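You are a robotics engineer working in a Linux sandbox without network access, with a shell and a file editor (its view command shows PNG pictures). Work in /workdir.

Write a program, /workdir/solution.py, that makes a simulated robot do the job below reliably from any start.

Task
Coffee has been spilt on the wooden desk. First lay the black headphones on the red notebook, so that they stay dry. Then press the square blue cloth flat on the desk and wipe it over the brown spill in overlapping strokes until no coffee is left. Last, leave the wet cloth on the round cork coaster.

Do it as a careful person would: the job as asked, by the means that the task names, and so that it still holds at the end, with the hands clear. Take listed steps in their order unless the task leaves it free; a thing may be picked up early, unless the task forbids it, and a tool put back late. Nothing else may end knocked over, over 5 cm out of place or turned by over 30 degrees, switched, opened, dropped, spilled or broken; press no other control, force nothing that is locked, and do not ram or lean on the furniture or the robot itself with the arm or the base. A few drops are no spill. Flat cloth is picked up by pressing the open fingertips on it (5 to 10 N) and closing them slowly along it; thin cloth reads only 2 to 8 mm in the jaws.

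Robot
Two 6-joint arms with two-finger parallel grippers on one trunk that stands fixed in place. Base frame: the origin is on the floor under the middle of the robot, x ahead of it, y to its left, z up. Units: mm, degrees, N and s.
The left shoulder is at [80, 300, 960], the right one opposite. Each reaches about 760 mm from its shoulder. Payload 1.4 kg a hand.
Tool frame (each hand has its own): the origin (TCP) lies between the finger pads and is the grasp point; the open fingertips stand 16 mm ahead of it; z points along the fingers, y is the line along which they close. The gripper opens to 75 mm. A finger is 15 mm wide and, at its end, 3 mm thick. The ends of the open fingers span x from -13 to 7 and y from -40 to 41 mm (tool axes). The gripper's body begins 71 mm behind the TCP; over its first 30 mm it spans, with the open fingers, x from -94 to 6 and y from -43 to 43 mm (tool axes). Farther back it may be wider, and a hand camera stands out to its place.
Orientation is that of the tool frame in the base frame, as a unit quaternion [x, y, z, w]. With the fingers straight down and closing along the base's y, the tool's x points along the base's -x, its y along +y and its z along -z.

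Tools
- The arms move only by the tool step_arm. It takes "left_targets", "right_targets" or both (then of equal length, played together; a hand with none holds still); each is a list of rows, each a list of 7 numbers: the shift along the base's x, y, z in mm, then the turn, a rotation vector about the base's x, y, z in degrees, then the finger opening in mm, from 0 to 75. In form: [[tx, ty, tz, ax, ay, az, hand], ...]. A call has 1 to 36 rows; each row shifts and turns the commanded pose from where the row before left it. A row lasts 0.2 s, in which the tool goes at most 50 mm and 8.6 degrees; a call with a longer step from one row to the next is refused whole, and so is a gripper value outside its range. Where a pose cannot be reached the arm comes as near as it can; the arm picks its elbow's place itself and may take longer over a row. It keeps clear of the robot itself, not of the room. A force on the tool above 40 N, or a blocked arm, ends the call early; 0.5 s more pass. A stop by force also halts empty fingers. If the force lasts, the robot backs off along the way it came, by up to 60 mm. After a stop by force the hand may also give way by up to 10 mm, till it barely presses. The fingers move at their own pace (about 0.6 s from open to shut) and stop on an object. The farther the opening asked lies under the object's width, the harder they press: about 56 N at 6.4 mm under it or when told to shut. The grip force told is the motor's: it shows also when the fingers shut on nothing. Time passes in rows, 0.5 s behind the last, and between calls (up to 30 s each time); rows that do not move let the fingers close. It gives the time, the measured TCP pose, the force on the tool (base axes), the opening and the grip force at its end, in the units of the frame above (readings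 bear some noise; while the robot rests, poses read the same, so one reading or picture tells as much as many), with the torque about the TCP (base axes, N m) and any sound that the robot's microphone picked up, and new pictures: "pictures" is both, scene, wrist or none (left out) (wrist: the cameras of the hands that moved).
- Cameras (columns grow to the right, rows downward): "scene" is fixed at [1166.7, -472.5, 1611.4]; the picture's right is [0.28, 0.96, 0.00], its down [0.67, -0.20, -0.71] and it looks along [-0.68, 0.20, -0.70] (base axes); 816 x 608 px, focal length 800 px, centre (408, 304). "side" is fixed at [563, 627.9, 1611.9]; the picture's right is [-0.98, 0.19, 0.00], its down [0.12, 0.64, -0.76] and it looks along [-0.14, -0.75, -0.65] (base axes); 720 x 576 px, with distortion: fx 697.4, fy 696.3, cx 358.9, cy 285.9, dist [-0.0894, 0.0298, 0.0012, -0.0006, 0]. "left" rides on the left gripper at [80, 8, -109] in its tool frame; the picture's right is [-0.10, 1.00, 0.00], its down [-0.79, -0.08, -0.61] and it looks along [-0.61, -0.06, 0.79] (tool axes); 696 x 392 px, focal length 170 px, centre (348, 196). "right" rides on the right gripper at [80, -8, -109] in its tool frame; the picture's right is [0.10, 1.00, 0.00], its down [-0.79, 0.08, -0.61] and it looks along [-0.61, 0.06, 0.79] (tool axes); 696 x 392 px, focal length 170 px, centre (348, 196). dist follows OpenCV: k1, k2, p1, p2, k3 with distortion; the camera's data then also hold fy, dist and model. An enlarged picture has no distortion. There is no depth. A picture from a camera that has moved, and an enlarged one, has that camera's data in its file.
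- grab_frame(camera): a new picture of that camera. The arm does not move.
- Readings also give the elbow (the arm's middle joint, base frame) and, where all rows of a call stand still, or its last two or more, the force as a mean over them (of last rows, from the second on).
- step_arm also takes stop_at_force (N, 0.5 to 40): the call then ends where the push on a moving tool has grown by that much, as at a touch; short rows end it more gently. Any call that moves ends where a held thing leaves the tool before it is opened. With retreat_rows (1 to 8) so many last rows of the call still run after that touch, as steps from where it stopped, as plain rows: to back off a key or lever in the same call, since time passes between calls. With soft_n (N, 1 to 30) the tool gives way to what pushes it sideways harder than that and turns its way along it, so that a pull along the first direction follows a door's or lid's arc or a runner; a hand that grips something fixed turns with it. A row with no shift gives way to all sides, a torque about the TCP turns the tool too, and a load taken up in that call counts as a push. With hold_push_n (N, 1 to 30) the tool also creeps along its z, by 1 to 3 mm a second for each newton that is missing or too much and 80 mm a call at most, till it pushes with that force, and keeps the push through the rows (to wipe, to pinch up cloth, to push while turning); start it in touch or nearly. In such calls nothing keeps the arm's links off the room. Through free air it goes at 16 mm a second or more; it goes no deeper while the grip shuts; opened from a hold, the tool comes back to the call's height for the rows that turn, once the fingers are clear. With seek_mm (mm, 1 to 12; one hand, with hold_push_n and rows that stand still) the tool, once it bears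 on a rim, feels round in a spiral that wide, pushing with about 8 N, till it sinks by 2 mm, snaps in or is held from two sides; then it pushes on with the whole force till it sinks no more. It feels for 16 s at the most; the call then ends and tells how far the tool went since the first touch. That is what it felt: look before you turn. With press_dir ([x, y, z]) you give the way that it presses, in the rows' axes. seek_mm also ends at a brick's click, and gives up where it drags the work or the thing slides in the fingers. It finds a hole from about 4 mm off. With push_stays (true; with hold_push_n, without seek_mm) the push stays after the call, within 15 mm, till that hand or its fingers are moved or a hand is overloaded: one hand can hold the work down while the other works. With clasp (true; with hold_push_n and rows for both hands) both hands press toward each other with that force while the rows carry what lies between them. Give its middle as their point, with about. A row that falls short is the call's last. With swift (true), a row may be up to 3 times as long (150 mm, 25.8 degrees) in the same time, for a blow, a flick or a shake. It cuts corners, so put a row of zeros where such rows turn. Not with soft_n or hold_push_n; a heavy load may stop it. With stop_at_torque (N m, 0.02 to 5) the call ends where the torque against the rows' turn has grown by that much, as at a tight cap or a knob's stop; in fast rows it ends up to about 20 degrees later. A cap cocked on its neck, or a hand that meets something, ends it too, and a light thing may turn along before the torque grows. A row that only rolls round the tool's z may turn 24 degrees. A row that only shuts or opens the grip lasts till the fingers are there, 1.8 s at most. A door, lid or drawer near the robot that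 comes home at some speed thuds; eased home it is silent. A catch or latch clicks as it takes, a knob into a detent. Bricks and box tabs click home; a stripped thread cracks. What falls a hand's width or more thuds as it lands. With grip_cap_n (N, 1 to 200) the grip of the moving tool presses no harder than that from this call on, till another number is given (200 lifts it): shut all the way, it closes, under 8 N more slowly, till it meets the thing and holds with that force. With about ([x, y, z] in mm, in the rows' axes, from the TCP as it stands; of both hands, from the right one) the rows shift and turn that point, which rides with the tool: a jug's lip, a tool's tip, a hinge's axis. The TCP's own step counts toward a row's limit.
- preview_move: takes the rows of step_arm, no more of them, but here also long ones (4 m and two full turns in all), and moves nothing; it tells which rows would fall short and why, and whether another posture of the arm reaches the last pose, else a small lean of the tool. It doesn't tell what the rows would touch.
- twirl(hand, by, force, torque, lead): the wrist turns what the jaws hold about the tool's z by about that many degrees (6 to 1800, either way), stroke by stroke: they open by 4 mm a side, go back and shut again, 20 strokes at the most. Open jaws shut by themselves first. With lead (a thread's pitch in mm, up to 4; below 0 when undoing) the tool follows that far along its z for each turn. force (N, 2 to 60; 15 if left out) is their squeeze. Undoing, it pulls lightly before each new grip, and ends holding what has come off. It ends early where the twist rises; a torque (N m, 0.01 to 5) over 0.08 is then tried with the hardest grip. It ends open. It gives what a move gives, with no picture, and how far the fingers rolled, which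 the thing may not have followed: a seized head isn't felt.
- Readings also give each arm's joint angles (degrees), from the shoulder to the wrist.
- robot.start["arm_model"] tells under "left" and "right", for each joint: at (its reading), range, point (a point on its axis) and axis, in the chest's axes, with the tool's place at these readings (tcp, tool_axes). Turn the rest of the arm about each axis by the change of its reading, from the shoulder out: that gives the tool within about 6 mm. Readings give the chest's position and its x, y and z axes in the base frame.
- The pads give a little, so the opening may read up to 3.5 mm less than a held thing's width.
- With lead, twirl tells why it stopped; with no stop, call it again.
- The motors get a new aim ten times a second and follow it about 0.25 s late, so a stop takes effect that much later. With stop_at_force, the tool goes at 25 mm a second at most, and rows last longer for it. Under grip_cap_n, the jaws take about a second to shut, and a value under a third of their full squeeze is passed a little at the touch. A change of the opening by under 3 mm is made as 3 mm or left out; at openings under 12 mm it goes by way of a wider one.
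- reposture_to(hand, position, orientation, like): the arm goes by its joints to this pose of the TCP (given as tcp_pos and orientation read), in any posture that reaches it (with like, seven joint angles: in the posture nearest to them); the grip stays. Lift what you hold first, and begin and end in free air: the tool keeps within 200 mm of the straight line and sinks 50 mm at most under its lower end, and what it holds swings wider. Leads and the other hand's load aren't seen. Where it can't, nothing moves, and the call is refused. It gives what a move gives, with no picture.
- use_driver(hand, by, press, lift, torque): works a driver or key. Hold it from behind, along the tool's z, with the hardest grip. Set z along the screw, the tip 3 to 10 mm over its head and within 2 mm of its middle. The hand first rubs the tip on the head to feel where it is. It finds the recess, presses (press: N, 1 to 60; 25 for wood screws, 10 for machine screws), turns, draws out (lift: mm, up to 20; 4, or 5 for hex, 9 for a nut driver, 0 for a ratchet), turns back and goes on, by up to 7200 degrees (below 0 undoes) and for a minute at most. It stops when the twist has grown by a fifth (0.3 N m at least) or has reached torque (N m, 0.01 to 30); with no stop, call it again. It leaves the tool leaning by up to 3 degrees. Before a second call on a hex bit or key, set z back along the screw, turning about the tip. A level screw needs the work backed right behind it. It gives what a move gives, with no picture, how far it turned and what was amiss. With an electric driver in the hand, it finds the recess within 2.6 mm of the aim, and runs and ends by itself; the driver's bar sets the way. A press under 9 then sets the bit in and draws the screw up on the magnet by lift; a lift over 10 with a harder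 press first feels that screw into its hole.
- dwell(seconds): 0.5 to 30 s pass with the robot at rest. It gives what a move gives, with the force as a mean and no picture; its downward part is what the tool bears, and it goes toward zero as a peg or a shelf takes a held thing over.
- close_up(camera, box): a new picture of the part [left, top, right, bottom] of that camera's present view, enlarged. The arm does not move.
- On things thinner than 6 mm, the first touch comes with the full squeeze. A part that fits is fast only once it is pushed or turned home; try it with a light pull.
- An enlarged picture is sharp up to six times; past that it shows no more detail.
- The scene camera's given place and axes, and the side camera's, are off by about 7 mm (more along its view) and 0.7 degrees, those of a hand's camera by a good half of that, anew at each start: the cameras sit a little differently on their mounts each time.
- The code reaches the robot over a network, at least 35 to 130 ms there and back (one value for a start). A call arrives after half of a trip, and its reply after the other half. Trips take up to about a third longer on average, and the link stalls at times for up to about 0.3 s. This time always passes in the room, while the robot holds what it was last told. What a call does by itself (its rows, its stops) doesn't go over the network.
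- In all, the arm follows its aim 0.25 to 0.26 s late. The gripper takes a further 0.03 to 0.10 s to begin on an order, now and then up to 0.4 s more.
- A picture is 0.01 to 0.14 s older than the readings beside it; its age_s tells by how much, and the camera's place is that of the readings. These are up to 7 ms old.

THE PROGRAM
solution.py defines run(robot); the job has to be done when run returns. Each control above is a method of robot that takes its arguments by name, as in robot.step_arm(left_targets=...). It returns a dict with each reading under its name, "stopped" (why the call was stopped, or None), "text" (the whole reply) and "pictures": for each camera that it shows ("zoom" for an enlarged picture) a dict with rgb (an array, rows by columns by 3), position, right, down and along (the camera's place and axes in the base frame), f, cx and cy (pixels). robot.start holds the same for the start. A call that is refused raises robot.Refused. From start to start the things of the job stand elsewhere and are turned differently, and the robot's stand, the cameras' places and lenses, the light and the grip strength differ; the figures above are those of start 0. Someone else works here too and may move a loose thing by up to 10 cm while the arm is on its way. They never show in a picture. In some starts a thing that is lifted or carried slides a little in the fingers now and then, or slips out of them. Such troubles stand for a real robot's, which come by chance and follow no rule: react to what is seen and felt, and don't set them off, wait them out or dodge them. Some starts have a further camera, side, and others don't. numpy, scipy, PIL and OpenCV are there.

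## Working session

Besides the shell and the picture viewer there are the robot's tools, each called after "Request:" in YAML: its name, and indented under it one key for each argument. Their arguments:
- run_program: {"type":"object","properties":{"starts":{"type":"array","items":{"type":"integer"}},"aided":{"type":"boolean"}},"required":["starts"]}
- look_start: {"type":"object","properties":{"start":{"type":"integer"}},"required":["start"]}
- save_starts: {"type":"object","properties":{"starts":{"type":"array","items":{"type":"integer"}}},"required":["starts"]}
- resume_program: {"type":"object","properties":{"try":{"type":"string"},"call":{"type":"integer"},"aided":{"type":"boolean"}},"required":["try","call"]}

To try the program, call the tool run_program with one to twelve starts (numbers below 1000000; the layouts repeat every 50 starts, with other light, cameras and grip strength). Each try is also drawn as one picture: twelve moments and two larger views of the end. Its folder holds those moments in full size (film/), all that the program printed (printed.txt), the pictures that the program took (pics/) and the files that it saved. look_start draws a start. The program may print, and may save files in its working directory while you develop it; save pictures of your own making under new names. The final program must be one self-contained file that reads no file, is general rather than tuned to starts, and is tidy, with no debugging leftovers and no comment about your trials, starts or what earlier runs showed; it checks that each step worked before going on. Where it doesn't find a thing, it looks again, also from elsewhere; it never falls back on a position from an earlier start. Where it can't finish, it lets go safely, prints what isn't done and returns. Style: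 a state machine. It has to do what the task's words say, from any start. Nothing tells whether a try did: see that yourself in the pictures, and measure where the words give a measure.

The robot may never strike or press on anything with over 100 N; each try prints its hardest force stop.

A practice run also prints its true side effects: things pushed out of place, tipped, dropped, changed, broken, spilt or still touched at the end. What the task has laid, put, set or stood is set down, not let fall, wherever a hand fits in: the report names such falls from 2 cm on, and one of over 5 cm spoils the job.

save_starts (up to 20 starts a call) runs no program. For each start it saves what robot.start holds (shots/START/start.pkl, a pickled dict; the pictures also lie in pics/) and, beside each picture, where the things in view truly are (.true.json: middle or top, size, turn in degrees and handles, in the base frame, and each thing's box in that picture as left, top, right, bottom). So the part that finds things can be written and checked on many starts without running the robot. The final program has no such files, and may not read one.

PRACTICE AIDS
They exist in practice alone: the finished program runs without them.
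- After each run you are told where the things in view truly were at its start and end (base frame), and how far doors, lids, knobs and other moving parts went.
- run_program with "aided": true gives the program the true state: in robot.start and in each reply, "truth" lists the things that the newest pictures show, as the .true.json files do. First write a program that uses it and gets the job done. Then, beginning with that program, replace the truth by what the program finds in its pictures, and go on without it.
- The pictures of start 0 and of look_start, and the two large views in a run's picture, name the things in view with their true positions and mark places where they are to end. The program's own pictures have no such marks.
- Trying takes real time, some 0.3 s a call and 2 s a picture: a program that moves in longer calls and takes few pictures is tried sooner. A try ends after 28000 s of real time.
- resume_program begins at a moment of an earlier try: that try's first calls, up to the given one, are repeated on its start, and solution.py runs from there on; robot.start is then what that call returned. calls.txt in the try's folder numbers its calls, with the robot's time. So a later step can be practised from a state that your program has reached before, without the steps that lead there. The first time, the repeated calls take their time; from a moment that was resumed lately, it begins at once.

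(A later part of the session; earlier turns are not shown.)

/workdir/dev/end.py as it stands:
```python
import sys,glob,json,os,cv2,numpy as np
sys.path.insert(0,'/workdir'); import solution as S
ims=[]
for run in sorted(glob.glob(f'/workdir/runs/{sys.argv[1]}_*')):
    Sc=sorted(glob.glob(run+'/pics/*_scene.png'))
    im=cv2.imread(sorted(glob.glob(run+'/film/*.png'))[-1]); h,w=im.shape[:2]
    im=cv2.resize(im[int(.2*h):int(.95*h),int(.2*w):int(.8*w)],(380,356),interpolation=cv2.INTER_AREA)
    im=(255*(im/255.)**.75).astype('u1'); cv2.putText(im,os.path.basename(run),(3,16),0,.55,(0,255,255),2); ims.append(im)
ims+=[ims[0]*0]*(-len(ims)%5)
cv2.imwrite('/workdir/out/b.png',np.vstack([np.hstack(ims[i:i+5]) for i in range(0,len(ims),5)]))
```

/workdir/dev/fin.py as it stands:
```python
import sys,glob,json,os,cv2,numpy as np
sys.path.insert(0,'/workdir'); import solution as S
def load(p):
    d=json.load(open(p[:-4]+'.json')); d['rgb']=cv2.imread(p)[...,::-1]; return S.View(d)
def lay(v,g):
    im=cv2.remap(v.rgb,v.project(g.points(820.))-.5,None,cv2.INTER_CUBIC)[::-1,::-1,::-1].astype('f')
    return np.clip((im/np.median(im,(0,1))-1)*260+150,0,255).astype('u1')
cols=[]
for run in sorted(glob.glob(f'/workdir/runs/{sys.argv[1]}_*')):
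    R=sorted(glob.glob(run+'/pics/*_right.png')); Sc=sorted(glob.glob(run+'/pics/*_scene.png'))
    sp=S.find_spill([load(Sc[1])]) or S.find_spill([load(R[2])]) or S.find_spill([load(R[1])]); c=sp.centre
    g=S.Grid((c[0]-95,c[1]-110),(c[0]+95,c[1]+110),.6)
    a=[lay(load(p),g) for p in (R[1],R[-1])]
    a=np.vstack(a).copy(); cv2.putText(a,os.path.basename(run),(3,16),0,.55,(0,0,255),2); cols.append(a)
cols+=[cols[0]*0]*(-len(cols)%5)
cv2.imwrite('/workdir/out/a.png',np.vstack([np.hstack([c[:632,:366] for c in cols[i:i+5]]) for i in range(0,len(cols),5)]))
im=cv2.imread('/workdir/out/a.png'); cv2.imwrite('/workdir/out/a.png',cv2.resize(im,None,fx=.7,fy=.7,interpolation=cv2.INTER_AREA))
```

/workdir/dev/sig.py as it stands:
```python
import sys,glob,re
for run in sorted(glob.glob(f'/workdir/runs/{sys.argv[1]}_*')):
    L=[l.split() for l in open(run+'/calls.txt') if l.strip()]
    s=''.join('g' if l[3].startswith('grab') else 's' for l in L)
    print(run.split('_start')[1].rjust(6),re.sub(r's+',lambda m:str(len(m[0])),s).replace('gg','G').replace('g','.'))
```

View /workdir/out/a.png

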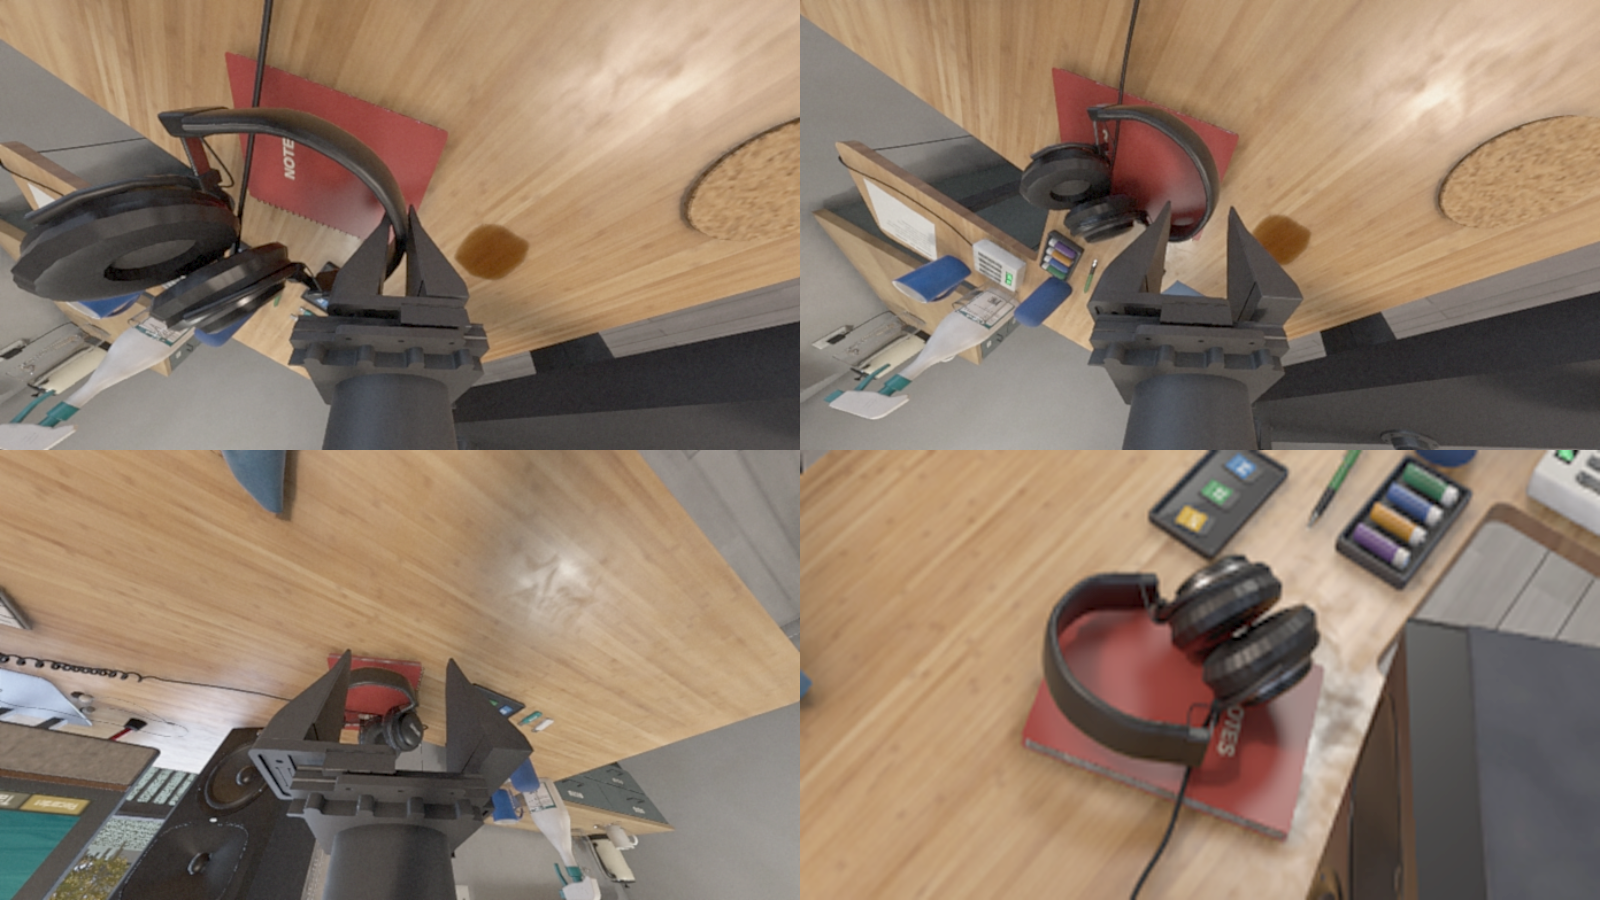

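Request:
run_program:
  starts: [12231,12332,12433,12534,12636,12737,12838,12940,13041,13142,13243,13345]

```text
start 12231: the program ran to its end; ended at 164 s after 91 calls; force stops 0; side effects: none; picture: runs/037_start12231/film.png
truly, at the start (base frame, mm): headphones middle [671.0, -445.0, 862.0], turned -90.0 degrees; notebook middle [597.0, -211.0, 826.0], turned 153.0 degrees; cleaning cloth middle [373.0, 98.0, 821.0], its own corners [[263.0, 198.0, 821.0], [276.0, -9.0, 821.0], [475.0, 2.0, 821.0], [462.0, 208.0, 822.0]], 100% lying open; coaster middle [380.0, -414.0, 823.0], turned 61.0 degrees; usb stick middle [535.0, 215.0, 824.0], turned -78.0 degrees; usb stick middle [531.0, 170.0, 824.0], turned -90.0 degrees; memory card middle [535.0, 100.0, 825.0], turned -96.0 degrees; spare windscreen middle [655.0, 260.0, 868.0], turned -90.0 degrees; memory card middle [535.0, 60.0, 825.0], turned -89.0 degrees; pen middle [605.0, 150.0, 825.0], turned -83.0 degrees; card tray middle [535.0, 60.0, 825.0], turned -90.0 degrees; memory card middle [535.0, 20.0, 825.0], turned -82.0 degrees; rechargeable cell middle [675.0, 192.0, 831.0], turned -90.0 degrees; ctrl key middle [604.0, -655.0, 826.0], slid to -0.0 (shut 0.0, open 2.0); rechargeable cell middle [675.0, 162.0, 831.0], turned -90.0 degrees; cell tray middle [675.0, 145.0, 827.0], turned -90.0 degrees
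truly, at the end (base frame, mm): headphones middle [588.0, -211.0, 875.0], turned -77.0 degrees; notebook middle [597.0, -211.0, 826.0], turned 154.0 degrees; cleaning cloth middle [386.0, -418.0, 837.0], its own corners [[444.0, -397.0, 822.0], [350.0, -363.0, 821.0], [334.0, -429.0, 827.0], [409.0, -442.0, 831.0]], 30% lying open; coaster middle [380.0, -414.0, 823.0], turned 61.0 degrees
truly, parts that move: ctrl key slides from 0 (shut) to 2 (open) mm: -0 at the start, -0 to -0 on the way, -0 at the end; fn key slides from 0 (shut) to 2 (open) mm: -0 at the start, -0 to -0 on the way, -0 at the end; microphone turns from 0 (shut) to 25 (open) degrees: 0 at the start, 0 to 0 on the way, 0 at the end; shift key slides from 0 (shut) to 2 (open) mm: -0 at the start, -0 to -0 on the way, -0 at the end; alt key slides from 0 (shut) to 2 (open) mm: -0 at the start, -0 to -0 on the way, -0 at the end; caps key slides from 0 (shut) to 2 (open) mm: -0 at the start, -0 to -0 on the way, -0 at the end; letter z key slides from 0 (shut) to 2 (open) mm: -0 at the start, -0 to -0 on the way, -0 at the end; tab key slides from 0 (shut) to 2 (open) mm: -0 at the start, -0 to -0 on the way, -0 at the end
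The job is done.

start 12332: the program ran to its end; ended at 187 s after 100 calls; force stops 0; side effects: none; picture: runs/037_start12332/film.png
truly, at the start (base frame, mm): headphones middle [721.0, -395.0, 862.0], turned -90.0 degrees; notebook middle [679.0, -163.0, 826.0], turned 80.0 degrees; cleaning cloth middle [423.0, 148.0, 821.0], its own corners [[313.0, 248.0, 821.0], [326.0, 41.0, 821.0], [525.0, 51.0, 821.0], [512.0, 258.0, 822.0]], 100% lying open; coaster middle [339.0, -360.0, 823.0], turned 31.0 degrees; memory card middle [585.0, 70.0, 825.0], turned -82.0 degrees; memory card middle [585.0, 110.0, 825.0], turned -89.0 degrees; card tray middle [585.0, 110.0, 825.0], turned -90.0 degrees; memory card middle [585.0, 150.0, 825.0], turned -96.0 degrees; usb stick middle [581.0, 220.0, 824.0], turned -90.0 degrees; usb stick middle [586.0, 265.0, 824.0], turned -78.0 degrees; microphone middle [518.0, -736.0, 1200.0], turned to 0.0 degrees (shut 0.0, open 25.0)
truly, at the end (base frame, mm): headphones middle [670.0, -160.0, 875.0], turned -90.0 degrees; notebook middle [679.0, -163.0, 826.0], turned 80.0 degrees; cleaning cloth middle [330.0, -357.0, 839.0], its own corners [[391.0, -309.0, 821.0], [266.0, -356.0, 810.0], [301.0, -381.0, 831.0], [377.0, -388.0, 827.0]], 29% lying open; coaster middle [339.0, -360.0, 823.0], turned 31.0 degrees
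truly, parts that move: microphone turns from 0 (shut) to 25 (open) degrees: 0 at the start, 0 to 0 on the way, 0 at the end; ctrl key slides from 0 (shut) to 2 (open) mm: -0 at the start, -0 to -0 on the way, -0 at the end; fn key slides from 0 (shut) to 2 (open) mm: -0 at the start, -0 to -0 on the way, -0 at the end; shift key slides from 0 (shut) to 2 (open) mm: -0 at the start, -0 to -0 on the way, -0 at the end; alt key slides from 0 (shut) to 2 (open) mm: -0 at the start, -0 to -0 on the way, -0 at the end; caps key slides from 0 (shut) to 2 (open) mm: -0 at the start, -0 to -0 on the way, -0 at the end; letter z key slides from 0 (shut) to 2 (open) mm: -0 at the start, -0 to -0 on the way, -0 at the end; letter x key slides from 0 (shut) to 2 (open) mm: -0 at the start, -0 to -0 on the way, -0 at the end
The job is done.

start 12433: the program ran to its end; ended at 160 s after 85 calls; force stops 0; side effects: none; picture: runs/037_start12433/film.png
truly, at the start (base frame, mm): headphones middle [671.0, -445.0, 862.0], turned -90.0 degrees; notebook middle [590.0, -215.0, 826.0], turned 171.0 degrees; cleaning cloth middle [373.0, 98.0, 821.0], its own corners [[263.0, 198.0, 821.0], [276.0, -9.0, 821.0], [475.0, 1.0, 821.0], [462.0, 208.0, 822.0]], 100% lying open; coaster middle [459.0, -452.0, 823.0], turned 65.0 degrees; usb stick middle [536.0, 215.0, 824.0], turned -78.0 degrees; usb stick middle [531.0, 170.0, 824.0], turned -90.0 degrees; memory card middle [535.0, 100.0, 825.0], turned -96.0 degrees; spare windscreen middle [655.0, 260.0, 868.0], turned -90.0 degrees; memory card middle [535.0, 60.0, 825.0], turned -89.0 degrees; pen middle [605.0, 150.0, 825.0], turned -83.0 degrees; card tray middle [535.0, 60.0, 825.0], turned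 -90.0 degrees; memory card middle [535.0, 20.0, 825.0], turned -82.0 degrees; rechargeable cell middle [675.0, 192.0, 831.0], turned -90.0 degrees; microphone middle [468.0, -786.0, 1200.0], turned to 0.0 degrees (shut 0.0, open 25.0); foam windscreen middle [432.0, -785.0, 1249.0], turned -162.0 degrees; rechargeable cell middle [675.0, 162.0, 831.0], turned -90.0 degrees
truly, at the end (base frame, mm): headphones middle [586.0, -210.0, 878.0], turned -104.0 degrees; notebook middle [590.0, -215.0, 826.0], turned 171.0 degrees; cleaning cloth middle [464.0, -456.0, 836.0], its own corners [[490.0, -428.0, 830.0], [459.0, -406.0, 827.0], [411.0, -465.0, 827.0], [499.0, -504.0, 821.0]], 32% lying open; coaster middle [459.0, -452.0, 823.0], turned 66.0 degrees
truly, parts that move: microphone turns from 0 (shut) to 25 (open) degrees: 0 at the start, 0 to 0 on the way, 0 at the end; ctrl key slides from 0 (shut) to 2 (open) mm: -0 at the start, -0 to -0 on the way, -0 at the end; fn key slides from 0 (shut) to 2 (open) mm: -0 at the start, -0 to -0 on the way, -0 at the end; shift key slides from 0 (shut) to 2 (open) mm: -0 at the start, -0 to -0 on the way, -0 at the end; alt key slides from 0 (shut) to 2 (open) mm: -0 at the start, -0 to -0 on the way, -0 at the end; caps key slides from 0 (shut) to 2 (open) mm: -0 at the start, -0 to -0 on the way, -0 at the end; letter z key slides from 0 (shut) to 2 (open) mm: -0 at the start, -0 to -0 on the way, -0 at the end; tab key slides from 0 (shut) to 2 (open) mm: -0 at the start, -0 to -0 on the way, -0 at the end
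The job is done.

start 12534: the program ran to its end; ended at 168 s after 90 calls; force stops 0; side effects: none; picture: runs/037_start12534/film.png
truly, at the start (base frame, mm): headphones middle [721.0, -445.0, 862.0], turned -90.0 degrees; notebook middle [641.0, -139.0, 826.0], turned 92.0 degrees; cleaning cloth middle [423.0, 98.0, 821.0], its own corners [[313.0, 198.0, 821.0], [326.0, -9.0, 821.0], [525.0, 1.0, 821.0], [512.0, 208.0, 822.0]], 100% lying open; coaster middle [386.0, -402.0, 823.0], turned -97.0 degrees; usb stick middle [586.0, 215.0, 824.0], turned -78.0 degrees; usb stick middle [581.0, 170.0, 824.0], turned -90.0 degrees; memory card middle [585.0, 100.0, 825.0], turned -96.0 degrees; memory card middle [585.0, 60.0, 825.0], turned -89.0 degrees; card tray middle [585.0, 60.0, 825.0], turned -90.0 degrees; pen middle [655.0, 150.0, 825.0], turned -83.0 degrees; spare windscreen middle [705.0, 260.0, 868.0], turned -90.0 degrees; memory card middle [585.0, 20.0, 825.0], turned -82.0 degrees
truly, at the end (base frame, mm): headphones middle [637.0, -129.0, 875.0], turned -106.0 degrees; notebook middle [641.0, -139.0, 826.0], turned 92.0 degrees; cleaning cloth middle [376.0, -389.0, 838.0], its own corners [[410.0, -382.0, 827.0], [298.0, -357.0, 822.0], [341.0, -405.0, 827.0], [421.0, -402.0, 829.0]], 27% lying open; coaster middle [386.0, -402.0, 823.0], turned -96.0 degrees
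truly, parts that move: microphone turns from 0 (shut) to 25 (open) degrees: 0 at the start, 0 to 0 on the way, 0 at the end; ctrl key slides from 0 (shut) to 2 (open) mm: -0 at the start, -0 to -0 on the way, -0 at the end; fn key slides from 0 (shut) to 2 (open) mm: -0 at the start, -0 to -0 on the way, -0 at the end; shift key slides from 0 (shut) to 2 (open) mm: -0 at the start, -0 to -0 on the way, -0 at the end; alt key slides from 0 (shut) to 2 (open) mm: -0 at the start, -0 to -0 on the way, -0 at the end; caps key slides from 0 (shut) to 2 (open) mm: -0 at the start, -0 to -0 on the way, -0 at the end; tab key slides from 0 (shut) to 2 (open) mm: -0 at the start, -0 to -0 on the way, -0 at the end; tick key slides from 0 (shut) to 2 (open) mm: -0 at the start, -0 to -0 on the way, -0 at the end
The job is done.

start 12636: the program ran to its end; ended at 170 s after 95 calls; force stops 0; side effects: none; picture: runs/037_start12636/film.png
truly, at the start (base frame, mm): headphones middle [721.0, -445.0, 862.0], turned -90.0 degrees; notebook middle [723.0, -216.0, 826.0], turned 179.0 degrees; cleaning cloth middle [423.0, 98.0, 821.0], its own corners [[313.0, 198.0, 821.0], [326.0, -9.0, 821.0], [525.0, 1.0, 821.0], [512.0, 208.0, 822.0]], 100% lying open; coaster middle [356.0, -417.0, 823.0], turned -31.0 degrees; usb stick middle [586.0, 215.0, 824.0], turned -78.0 degrees; usb stick middle [581.0, 170.0, 824.0], turned -90.0 degrees; memory card middle [585.0, 100.0, 825.0], turned -96.0 degrees; memory card middle [585.0, 60.0, 825.0], turned -89.0 degrees; card tray middle [585.0, 60.0, 825.0], turned -90.0 degrees; pen middle [655.0, 150.0, 825.0], turned -83.0 degrees; spare windscreen middle [705.0, 260.0, 868.0], turned -90.0 degrees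; memory card middle [585.0, 20.0, 825.0], turned -82.0 degrees
truly, at the end (base frame, mm): headphones middle [718.0, -212.0, 875.0], turned -81.0 degrees; notebook middle [726.0, -216.0, 826.0], turned 180.0 degrees; cleaning cloth middle [350.0, -402.0, 835.0], its own corners [[399.0, -414.0, 828.0], [272.0, -360.0, 820.0], [314.0, -420.0, 827.0], [399.0, -454.0, 821.0]], 31% lying open; coaster middle [356.0, -417.0, 823.0], turned -31.0 degrees
truly, parts that move: microphone turns from 0 (shut) to 25 (open) degrees: 0 at the start, 0 to 0 on the way, 0 at the end; ctrl key slides from 0 (shut) to 2 (open) mm: -0 at the start, -0 to -0 on the way, -0 at the end; fn key slides from 0 (shut) to 2 (open) mm: -0 at the start, -0 to -0 on the way, -0 at the end; shift key slides from 0 (shut) to 2 (open) mm: -0 at the start, -0 to -0 on the way, -0 at the end; alt key slides from 0 (shut) to 2 (open) mm: -0 at the start, -0 to -0 on the way, -0 at the end; caps key slides from 0 (shut) to 2 (open) mm: -0 at the start, -0 to -0 on the way, -0 at the end; tab key slides from 0 (shut) to 2 (open) mm: -0 at the start, -0 to -0 on the way, -0 at the end; tick key slides from 0 (shut) to 2 (open) mm: -0 at the start, -0 to -0 on the way, -0 at the end
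The job is done.

start 12737: the program ran to its end; ended at 167 s after 85 calls; force stops 0; side effects: none; picture: runs/037_start12737/film.png
truly, at the start (base frame, mm): headphones middle [621.0, -445.0, 862.0], turned -90.0 degrees; notebook middle [604.0, -210.0, 826.0], turned -36.0 degrees; cleaning cloth middle [323.0, 98.0, 821.0], its own corners [[213.0, 198.0, 821.0], [226.0, -9.0, 821.0], [425.0, 2.0, 821.0], [412.0, 208.0, 822.0]], 100% lying open; coaster middle [332.0, -518.0, 823.0], turned -140.0 degrees; usb stick middle [486.0, 215.0, 824.0], turned -78.0 degrees; usb stick middle [481.0, 170.0, 824.0], turned -90.0 degrees; memory card middle [485.0, 100.0, 825.0], turned -96.0 degrees; spare windscreen middle [605.0, 260.0, 868.0], turned -90.0 degrees; pen middle [555.0, 150.0, 825.0], turned -83.0 degrees; memory card middle [485.0, 60.0, 825.0], turned -89.0 degrees; card tray middle [485.0, 60.0, 825.0], turned -90.0 degrees; memory card middle [485.0, 20.0, 825.0], turned -82.0 degrees; rechargeable cell middle [625.0, 192.0, 831.0], turned -90.0 degrees; rechargeable cell middle [625.0, 162.0, 831.0], turned -90.0 degrees; cell tray middle [625.0, 145.0, 827.0], turned -90.0 degrees; rechargeable cell middle [625.0, 132.0, 831.0], turned -90.0 degrees
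truly, at the end (base frame, mm): headphones middle [597.0, -205.0, 875.0], turned -79.0 degrees; notebook middle [604.0, -210.0, 826.0], turned -36.0 degrees; cleaning cloth middle [338.0, -517.0, 837.0], its own corners [[385.0, -551.0, 822.0], [308.0, -458.0, 823.0], [304.0, -544.0, 827.0], [354.0, -565.0, 821.0]], 26% lying open; coaster middle [332.0, -518.0, 823.0], turned -140.0 degrees; microphone middle [418.0, -786.0, 1200.0], turned to 0.0 degrees (shut 0.0, open 25.0); ctrl key middle [554.0, -655.0, 826.0], slid to -0.0 (shut 0.0, open 2.0); usb stick middle [486.0, 215.0, 824.0], turned -78.0 degrees; foam windscreen middle [382.0, -785.0, 1249.0], turned -162.0 degrees; fn key middle [554.0, -676.0, 826.0], slid to -0.0 (shut 0.0, open 2.0); alt key middle [554.0, -698.0, 826.0], slid to -0.0 (shut 0.0, open 2.0); shift key middle [573.0, -665.0, 827.0], slid to -0.0 (shut 0.0, open 2.0)
truly, parts that move: microphone turns from 0 (shut) to 25 (open) degrees: 0 at the start, 0 to 0 on the way, 0 at the end; ctrl key slides from 0 (shut) to 2 (open) mm: -0 at the start, -0 to -0 on the way, -0 at the end; fn key slides from 0 (shut) to 2 (open) mm: -0 at the start, -0 to -0 on the way, -0 at the end; shift key slides from 0 (shut) to 2 (open) mm: -0 at the start, -0 to -0 on the way, -0 at the end; caps key slides from 0 (shut) to 2 (open) mm: -0 at the start, -0 to -0 on the way, -0 at the end; alt key slides from 0 (shut) to 2 (open) mm: -0 at the start, -0 to -0 on the way, -0 at the end; letter z key slides from 0 (shut) to 2 (open) mm: -0 at the start, -0 to -0 on the way, -0 at the end; tab key slides from 0 (shut) to 2 (open) mm: -0 at the start, -0 to -0 on the way, -0 at the end
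The job is done.

start 12838: the program ran to its end; ended at 170 s after 86 calls; force stops 0; side effects: none; picture: runs/037_start12838/film.png
truly, at the start (base frame, mm): headphones middle [671.0, -495.0, 862.0], turned -90.0 degrees; notebook middle [643.0, -209.0, 826.0], turned -153.0 degrees; cleaning cloth middle [373.0, 48.0, 821.0], its own corners [[263.0, 148.0, 821.0], [276.0, -59.0, 821.0], [475.0, -49.0, 821.0], [462.0, 158.0, 822.0]], 100% lying open; coaster middle [313.0, -548.0, 823.0], turned 5.0 degrees; usb stick middle [536.0, 165.0, 824.0], turned -78.0 degrees; usb stick middle [531.0, 120.0, 824.0], turned -90.0 degrees; spare windscreen middle [655.0, 210.0, 868.0], turned -90.0 degrees; memory card middle [535.0, 50.0, 825.0], turned -96.0 degrees; pen middle [605.0, 100.0, 825.0], turned -83.0 degrees; memory card middle [535.0, 10.0, 825.0], turned -89.0 degrees; card tray middle [535.0, 10.0, 825.0], turned -90.0 degrees; memory card middle [535.0, -30.0, 825.0], turned -82.0 degrees; rechargeable cell middle [675.0, 142.0, 831.0], turned -90.0 degrees
truly, at the end (base frame, mm): headphones middle [637.0, -202.0, 875.0], turned -102.0 degrees; notebook middle [643.0, -209.0, 826.0], turned -153.0 degrees; cleaning cloth middle [330.0, -546.0, 837.0], its own corners [[313.0, -503.0, 828.0], [282.0, -525.0, 827.0], [332.0, -573.0, 827.0], [369.0, -563.0, 821.0]], 27% lying open; coaster middle [313.0, -548.0, 823.0], turned 5.0 degrees
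truly, parts that move: ctrl key slides from 0 (shut) to 2 (open) mm: -0 at the start, -0 to -0 on the way, -0 at the end; microphone turns from 0 (shut) to 25 (open) degrees: 0 at the start, 0 to 0 on the way, 0 at the end; fn key slides from 0 (shut) to 2 (open) mm: -0 at the start, -0 to -0 on the way, -0 at the end; shift key slides from 0 (shut) to 2 (open) mm: -0 at the start, -0 to -0 on the way, -0 at the end; caps key slides from 0 (shut) to 2 (open) mm: -0 at the start, -0 to -0 on the way, -0 at the end; alt key slides from 0 (shut) to 2 (open) mm: -0 at the start, -0 to -0 on the way, -0 at the end; letter z key slides from 0 (shut) to 2 (open) mm: -0 at the start, -0 to -0 on the way, -0 at the end; tab key slides from 0 (shut) to 2 (open) mm: -0 at the start, -0 to -0 on the way, -0 at the end
The job is done.

start 12940: the program ran to its end; ended at 179 s after 86 calls; force stops 0; side effects: none; picture: runs/037_start12940/film.png
truly, at the start (base frame, mm): headphones middle [671.0, -445.0, 862.0], turned -90.0 degrees; notebook middle [617.0, -184.0, 826.0], turned 30.0 degrees; cleaning cloth middle [373.0, 98.0, 821.0], its own corners [[263.0, 198.0, 821.0], [276.0, -9.0, 821.0], [475.0, 2.0, 821.0], [462.0, 208.0, 822.0]], 100% lying open; coaster middle [293.0, -449.0, 823.0], turned 30.0 degrees; usb stick middle [535.0, 215.0, 824.0], turned -78.0 degrees; usb stick middle [531.0, 170.0, 824.0], turned -90.0 degrees; memory card middle [535.0, 100.0, 825.0], turned -96.0 degrees; spare windscreen middle [655.0, 260.0, 868.0], turned -90.0 degrees; memory card middle [535.0, 60.0, 825.0], turned -89.0 degrees; card tray middle [535.0, 60.0, 825.0], turned -90.0 degrees; pen middle [605.0, 150.0, 825.0], turned -83.0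 degrees; memory card middle [535.0, 20.0, 825.0], turned -82.0 degrees; rechargeable cell middle [675.0, 192.0, 831.0], turned -90.0 degrees; rechargeable cell middle [675.0, 162.0, 831.0], turned -90.0 degrees; cell tray middle [675.0, 145.0, 827.0], turned -90.0 degrees; rechargeable cell middle [675.0, 132.0, 831.0], turned -90.0 degrees
truly, at the end (base frame, mm): headphones middle [621.0, -178.0, 875.0], turned -114.0 degrees; notebook middle [617.0, -184.0, 826.0], turned 30.0 degrees; cleaning cloth middle [295.0, -441.0, 834.0], its own corners [[380.0, -422.0, 821.0], [250.0, -367.0, 821.0], [252.0, -463.0, 828.0], [328.0, -511.0, 822.0]], 31% lying open; coaster middle [293.0, -449.0, 823.0], turned 30.0 degrees
truly, parts that move: microphone turns from 0 (shut) to 25 (open) degrees: 0 at the start, 0 to 0 on the way, 0 at the end; ctrl key slides from 0 (shut) to 2 (open) mm: -0 at the start, -0 to -0 on the way, -0 at the end; fn key slides from 0 (shut) to 2 (open) mm: -0 at the start, -0 to -0 on the way, -0 at the end; shift key slides from 0 (shut) to 2 (open) mm: -0 at the start, -0 to -0 on the way, -0 at the end; alt key slides from 0 (shut) to 2 (open) mm: -0 at the start, -0 to -0 on the way, -0 at the end; caps key slides from 0 (shut) to 2 (open) mm: -0 at the start, -0 to -0 on the way, -0 at the end; letter z key slides from 0 (shut) to 2 (open) mm: -0 at the start, -0 to -0 on the way, -0 at the end; tab key slides from 0 (shut) to 2 (open) mm: -0 at the start, -0 to -0 on the way, -0 at the end
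The job is done.

start 13041: the program ran to its end; ended at 181 s after 90 calls; force stops 0; side effects: none; picture: runs/037_start13041/film.png
truly, at the start (base frame, mm): headphones middle [671.0, -395.0, 862.0], turned -90.0 degrees; notebook middle [609.0, -120.0, 826.0], turned -75.0 degrees; cleaning cloth middle [373.0, 148.0, 821.0], its own corners [[263.0, 248.0, 821.0], [276.0, 41.0, 821.0], [475.0, 52.0, 821.0], [462.0, 258.0, 822.0]], 100% lying open; coaster middle [471.0, -421.0, 823.0], turned 153.0 degrees; usb stick middle [535.0, 265.0, 824.0], turned -78.0 degrees; usb stick middle [531.0, 220.0, 824.0], turned -90.0 degrees; memory card middle [535.0, 150.0, 825.0], turned -96.0 degrees; memory card middle [535.0, 110.0, 825.0], turned -89.0 degrees; card tray middle [535.0, 110.0, 825.0], turned -90.0 degrees; pen middle [605.0, 200.0, 825.0], turned -83.0 degrees; memory card middle [535.0, 70.0, 825.0], turned -82.0 degrees; spare windscreen middle [655.0, 310.0, 868.0], turned -90.0 degrees; rechargeable cell middle [675.0, 242.0, 831.0], turned -90.0 degrees; rechargeable cell middle [675.0, 212.0, 831.0], turned -90.0 degrees; cell tray middle [675.0, 195.0, 827.0], turned -90.0 degrees; rechargeable cell middle [675.0, 182.0, 831.0], turned -90.0 degrees
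truly, at the end (base frame, mm): headphones middle [608.0, -123.0, 875.0], turned -110.0 degrees; notebook middle [609.0, -120.0, 826.0], turned -75.0 degrees; cleaning cloth middle [481.0, -428.0, 839.0], its own corners [[524.0, -411.0, 823.0], [415.0, -403.0, 821.0], [458.0, -431.0, 827.0], [546.0, -455.0, 821.0]], 29% lying open; coaster middle [471.0, -421.0, 823.0], turned 153.0 degrees; microphone middle [468.0, -736.0, 1200.0], turned to 0.0 degrees (shut 0.0, open 25.0); foam windscreen middle [432.0, -735.0, 1249.0], turned -162.0 degrees
truly, parts that move: microphone turns from 0 (shut) to 25 (open) degrees: 0 at the start, 0 to 0 on the way, 0 at the end; ctrl key slides from 0 (shut) to 2 (open) mm: -0 at the start, -0 to -0 on the way, -0 at the end; fn key slides from 0 (shut) to 2 (open) mm: -0 at the start, -0 to -0 on the way, -0 at the end; shift key slides from 0 (shut) to 2 (open) mm: -0 at the start, -0 to -0 on the way, -0 at the end; alt key slides from 0 (shut) to 2 (open) mm: -0 at the start, -0 to -0 on the way, -0 at the end; caps key slides from 0 (shut) to 2 (open) mm: -0 at the start, -0 to -0 on the way, -0 at the end; letter z key slides from 0 (shut) to 2 (open) mm: -0 at the start, -0 to -0 on the way, -0 at the end; letter a key slides from 0 (shut) to 2 (open) mm: -0 at the start, -0 to -0 on the way, -0 at the end
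The job is done.

start 13142: the program ran to its end; ended at 161 s after 86 calls; force stops 0; side effects: none; picture: runs/037_start13142/film.png
truly, at the start (base frame, mm): headphones middle [671.0, -395.0, 862.0], turned -90.0 degrees; notebook middle [633.0, -153.0, 826.0], turned -92.0 degrees; cleaning cloth middle [373.0, 148.0, 821.0], its own corners [[263.0, 248.0, 821.0], [276.0, 41.0, 821.0], [475.0, 52.0, 821.0], [462.0, 258.0, 822.0]], 100% lying open; coaster middle [328.0, -537.0, 823.0], turned -22.0 degrees; usb stick middle [535.0, 265.0, 824.0], turned -78.0 degrees; usb stick middle [531.0, 220.0, 824.0], turned -90.0 degrees; memory card middle [535.0, 150.0, 825.0], turned -96.0 degrees; memory card middle [535.0, 110.0, 825.0], turned -89.0 degrees; card tray middle [535.0, 110.0, 825.0], turned -90.0 degrees; pen middle [605.0, 200.0, 825.0], turned -83.0 degrees; memory card middle [535.0, 70.0, 825.0], turned -82.0 degrees; spare windscreen middle [655.0, 310.0, 868.0], turned -90.0 degrees; rechargeable cell middle [675.0, 242.0, 831.0], turned -90.0 degrees; rechargeable cell middle [675.0, 212.0, 831.0], turned -90.0 degrees; ctrl key middle [604.0, -605.0, 826.0], slid to -0.0 (shut 0.0, open 2.0); rechargeable cell middle [675.0, 182.0, 831.0], turned -90.0 degrees
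truly, at the end (base frame, mm): headphones middle [628.0, -146.0, 875.0], turned -116.0 degrees; notebook middle [633.0, -153.0, 826.0], turned -92.0 degrees; cleaning cloth middle [325.0, -527.0, 840.0], its own corners [[407.0, -492.0, 821.0], [272.0, -466.0, 822.0], [276.0, -520.0, 821.0], [286.0, -582.0, 827.0]], 32% lying open; coaster middle [328.0, -537.0, 823.0], turned -22.0 degrees; microphone middle [468.0, -736.0, 1200.0], turned to 0.0 degrees (shut 0.0, open 25.0); foam windscreen middle [432.0, -735.0, 1249.0], turned -162.0 degrees
truly, parts that move: ctrl key slides from 0 (shut) to 2 (open) mm: -0 at the start, -0 to -0 on the way, -0 at the end; fn key slides from 0 (shut) to 2 (open) mm: -0 at the start, -0 to -0 on the way, -0 at the end; microphone turns from 0 (shut) to 25 (open) degrees: 0 at the start, 0 to 0 on the way, 0 at the end; shift key slides from 0 (shut) to 2 (open) mm: -0 at the start, -0 to -0 on the way, -0 at the end; alt key slides from 0 (shut) to 2 (open) mm: -0 at the start, -0 to -0 on the way, -0 at the end; caps key slides from 0 (shut) to 2 (open) mm: -0 at the start, -0 to -0 on the way, -0 at the end; letter z key slides from 0 (shut) to 2 (open) mm: -0 at the start, -0 to -0 on the way, -0 at the end; letter a key slides from 0 (shut) to 2 (open) mm: -0 at the start, -0 to -0 on the way, -0 at the end
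The job is done.

start 13243: the program ran to its end; ended at 158 s after 87 calls; force stops 0; side effects: none; picture: runs/037_start13243/film.png
truly, at the start (base frame, mm): headphones middle [671.0, -445.0, 862.0], turned -90.0 degrees; notebook middle [622.0, -145.0, 826.0], turned 56.0 degrees; cleaning cloth middle [373.0, 98.0, 821.0], its own corners [[263.0, 198.0, 821.0], [276.0, -9.0, 821.0], [475.0, 2.0, 821.0], [462.0, 208.0, 822.0]], 100% lying open; coaster middle [315.0, -396.0, 823.0], turned -72.0 degrees; usb stick middle [535.0, 215.0, 824.0], turned -78.0 degrees; usb stick middle [531.0, 170.0, 824.0], turned -90.0 degrees; memory card middle [535.0, 100.0, 825.0], turned -96.0 degrees; spare windscreen middle [655.0, 260.0, 868.0], turned -90.0 degrees; memory card middle [535.0, 60.0, 825.0], turned -89.0 degrees; pen middle [605.0, 150.0, 825.0], turned -83.0 degrees; card tray middle [535.0, 60.0, 825.0], turned -90.0 degrees; memory card middle [535.0, 20.0, 825.0], turned -82.0 degrees; rechargeable cell middle [675.0, 192.0, 831.0], turned -90.0 degrees; rechargeable cell middle [675.0, 162.0, 831.0], turned -90.0 degrees; cell tray middle [675.0, 145.0, 827.0], turned -90.0 degrees; rechargeable cell middle [675.0, 132.0, 831.0], turned -90.0 degrees
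truly, at the end (base frame, mm): headphones middle [619.0, -132.0, 875.0], turned -104.0 degrees; notebook middle [622.0, -145.0, 826.0], turned 56.0 degrees; cleaning cloth middle [311.0, -382.0, 837.0], its own corners [[375.0, -410.0, 822.0], [273.0, -341.0, 823.0], [311.0, -410.0, 827.0], [398.0, -407.0, 821.0]], 30% lying open; coaster middle [315.0, -396.0, 823.0], turned -72.0 degrees
truly, parts that move: microphone turns from 0 (shut) to 25 (open) degrees: 0 at the start, 0 to 0 on the way, 0 at the end; ctrl key slides from 0 (shut) to 2 (open) mm: -0 at the start, -0 to -0 on the way, -0 at the end; fn key slides from 0 (shut) to 2 (open) mm: -0 at the start, -0 to -0 on the way, -0 at the end; shift key slides from 0 (shut) to 2 (open) mm: -0 at the start, -0 to -0 on the way, -0 at the end; alt key slides from 0 (shut) to 2 (open) mm: -0 at the start, -0 to -0 on the way, -0 at the end; caps key slides from 0 (shut) to 2 (open) mm: -0 at the start, -0 to -0 on the way, -0 at the end; letter z key slides from 0 (shut) to 2 (open) mm: -0 at the start, -0 to -0 on the way, -0 at the end; tab key slides from 0 (shut) to 2 (open) mm: -0 at the start, -0 to -0 on the way, -0 at the end
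The job is done.

start 13345: the program ran to its end; ended at 175 s after 88 calls; force stops 0; side effects: none; picture: runs/037_start13345/film.png
truly, at the start (base frame, mm): headphones middle [721.0, -445.0, 862.0], turned -90.0 degrees; notebook middle [671.0, -178.0, 826.0], turned 113.0 degrees; cleaning cloth middle [423.0, 98.0, 821.0], its own corners [[313.0, 198.0, 821.0], [326.0, -9.0, 821.0], [525.0, 2.0, 821.0], [512.0, 208.0, 822.0]], 100% lying open; coaster middle [337.0, -411.0, 823.0], turned -27.0 degrees; usb stick middle [585.0, 215.0, 824.0], turned -78.0 degrees; usb stick middle [581.0, 170.0, 824.0], turned -90.0 degrees; memory card middle [585.0, 100.0, 825.0], turned -96.0 degrees; memory card middle [585.0, 60.0, 825.0], turned -89.0 degrees; card tray middle [585.0, 60.0, 825.0], turned -90.0 degrees; pen middle [655.0, 150.0, 825.0], turned -83.0 degrees; spare windscreen middle [705.0, 260.0, 868.0], turned -90.0 degrees; memory card middle [585.0, 20.0, 825.0], turned -82.0 degrees
truly, at the end (base frame, mm): headphones middle [668.0, -180.0, 875.0], turned -118.0 degrees; notebook middle [671.0, -178.0, 826.0], turned 113.0 degrees; cleaning cloth middle [324.0, -407.0, 834.0], its own corners [[335.0, -407.0, 827.0], [250.0, -374.0, 792.0], [317.0, -416.0, 827.0], [359.0, -469.0, 823.0]], 26% lying open; coaster middle [336.0, -410.0, 823.0], turned -27.0 degrees
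truly, parts that move: microphone turns from 0 (shut) to 25 (open) degrees: 0 at the start, 0 to 0 on the way, 0 at the end; ctrl key slides from 0 (shut) to 2 (open) mm: -0 at the start, -0 to -0 on the way, -0 at the end; fn key slides from 0 (shut) to 2 (open) mm: -0 at the start, -0 to -0 on the way, -0 at the end; shift key slides from 0 (shut) to 2 (open) mm: -0 at the start, -0 to -0 on the way, -0 at the end; alt key slides from 0 (shut) to 2 (open) mm: -0 at the start, -0 to -0 on the way, -0 at the end; caps key slides from 0 (shut) to 2 (open) mm: -0 at the start, -0 to -0 on the way, -0 at the end; tab key slides from 0 (shut) to 2 (open) mm: -0 at the start, -0 to -0 on the way, -0 at the end; tick key slides from 0 (shut) to 2 (open) mm: -0 at the start, -0 to -0 on the way, -0 at the end
The job is done.
```

```bash
cd /workdir && python dev/sig.py 037; python dev/fin.py 037; python dev/end.py 037
```

```text
 12231 3.1.1.1.6G2G9G1G1.7.14G1G1.5G1G8G1G1
 12332 3.1.1G3.1.8G8G2G2.4.15G1G1.6G1G1G8G4G1
 12433 3.1.1.1.7G8G1G1.4.14G1G1.6G1G8G1G1
 12534 3.1.1G2.1.6G8G2G1.4.14G1G1.7G1G8G1G1
 12636 3.1.1G2.1.6G8G1G2.7.14G1G1.9G1G8G1G1
 12737 3.1.1.1.6G8G2G1.4.14G1G1.6G1G8G1G1
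 12838 3.1.1.2.6G8G1G1.4.14G1G2.6G1G8G1G1
 12940 3.1.2.1.6G8G2G1.4.14G1G1.6G1G8G1G1
 13041 3.1.2.2.7G9G2G1.4.14G1G2.6G1G8G1G1
 13142 3.1.1.1.6G10G2G1.4.14G1G1.5G1G8G1G1
 13243 3.1.3.2.6G8G1G1.4.14G1G1.6G1G8G1G1
 13345 3.1.1G1.1.6G8G2G1.4.14G1G1.6G1G8G1G1
```

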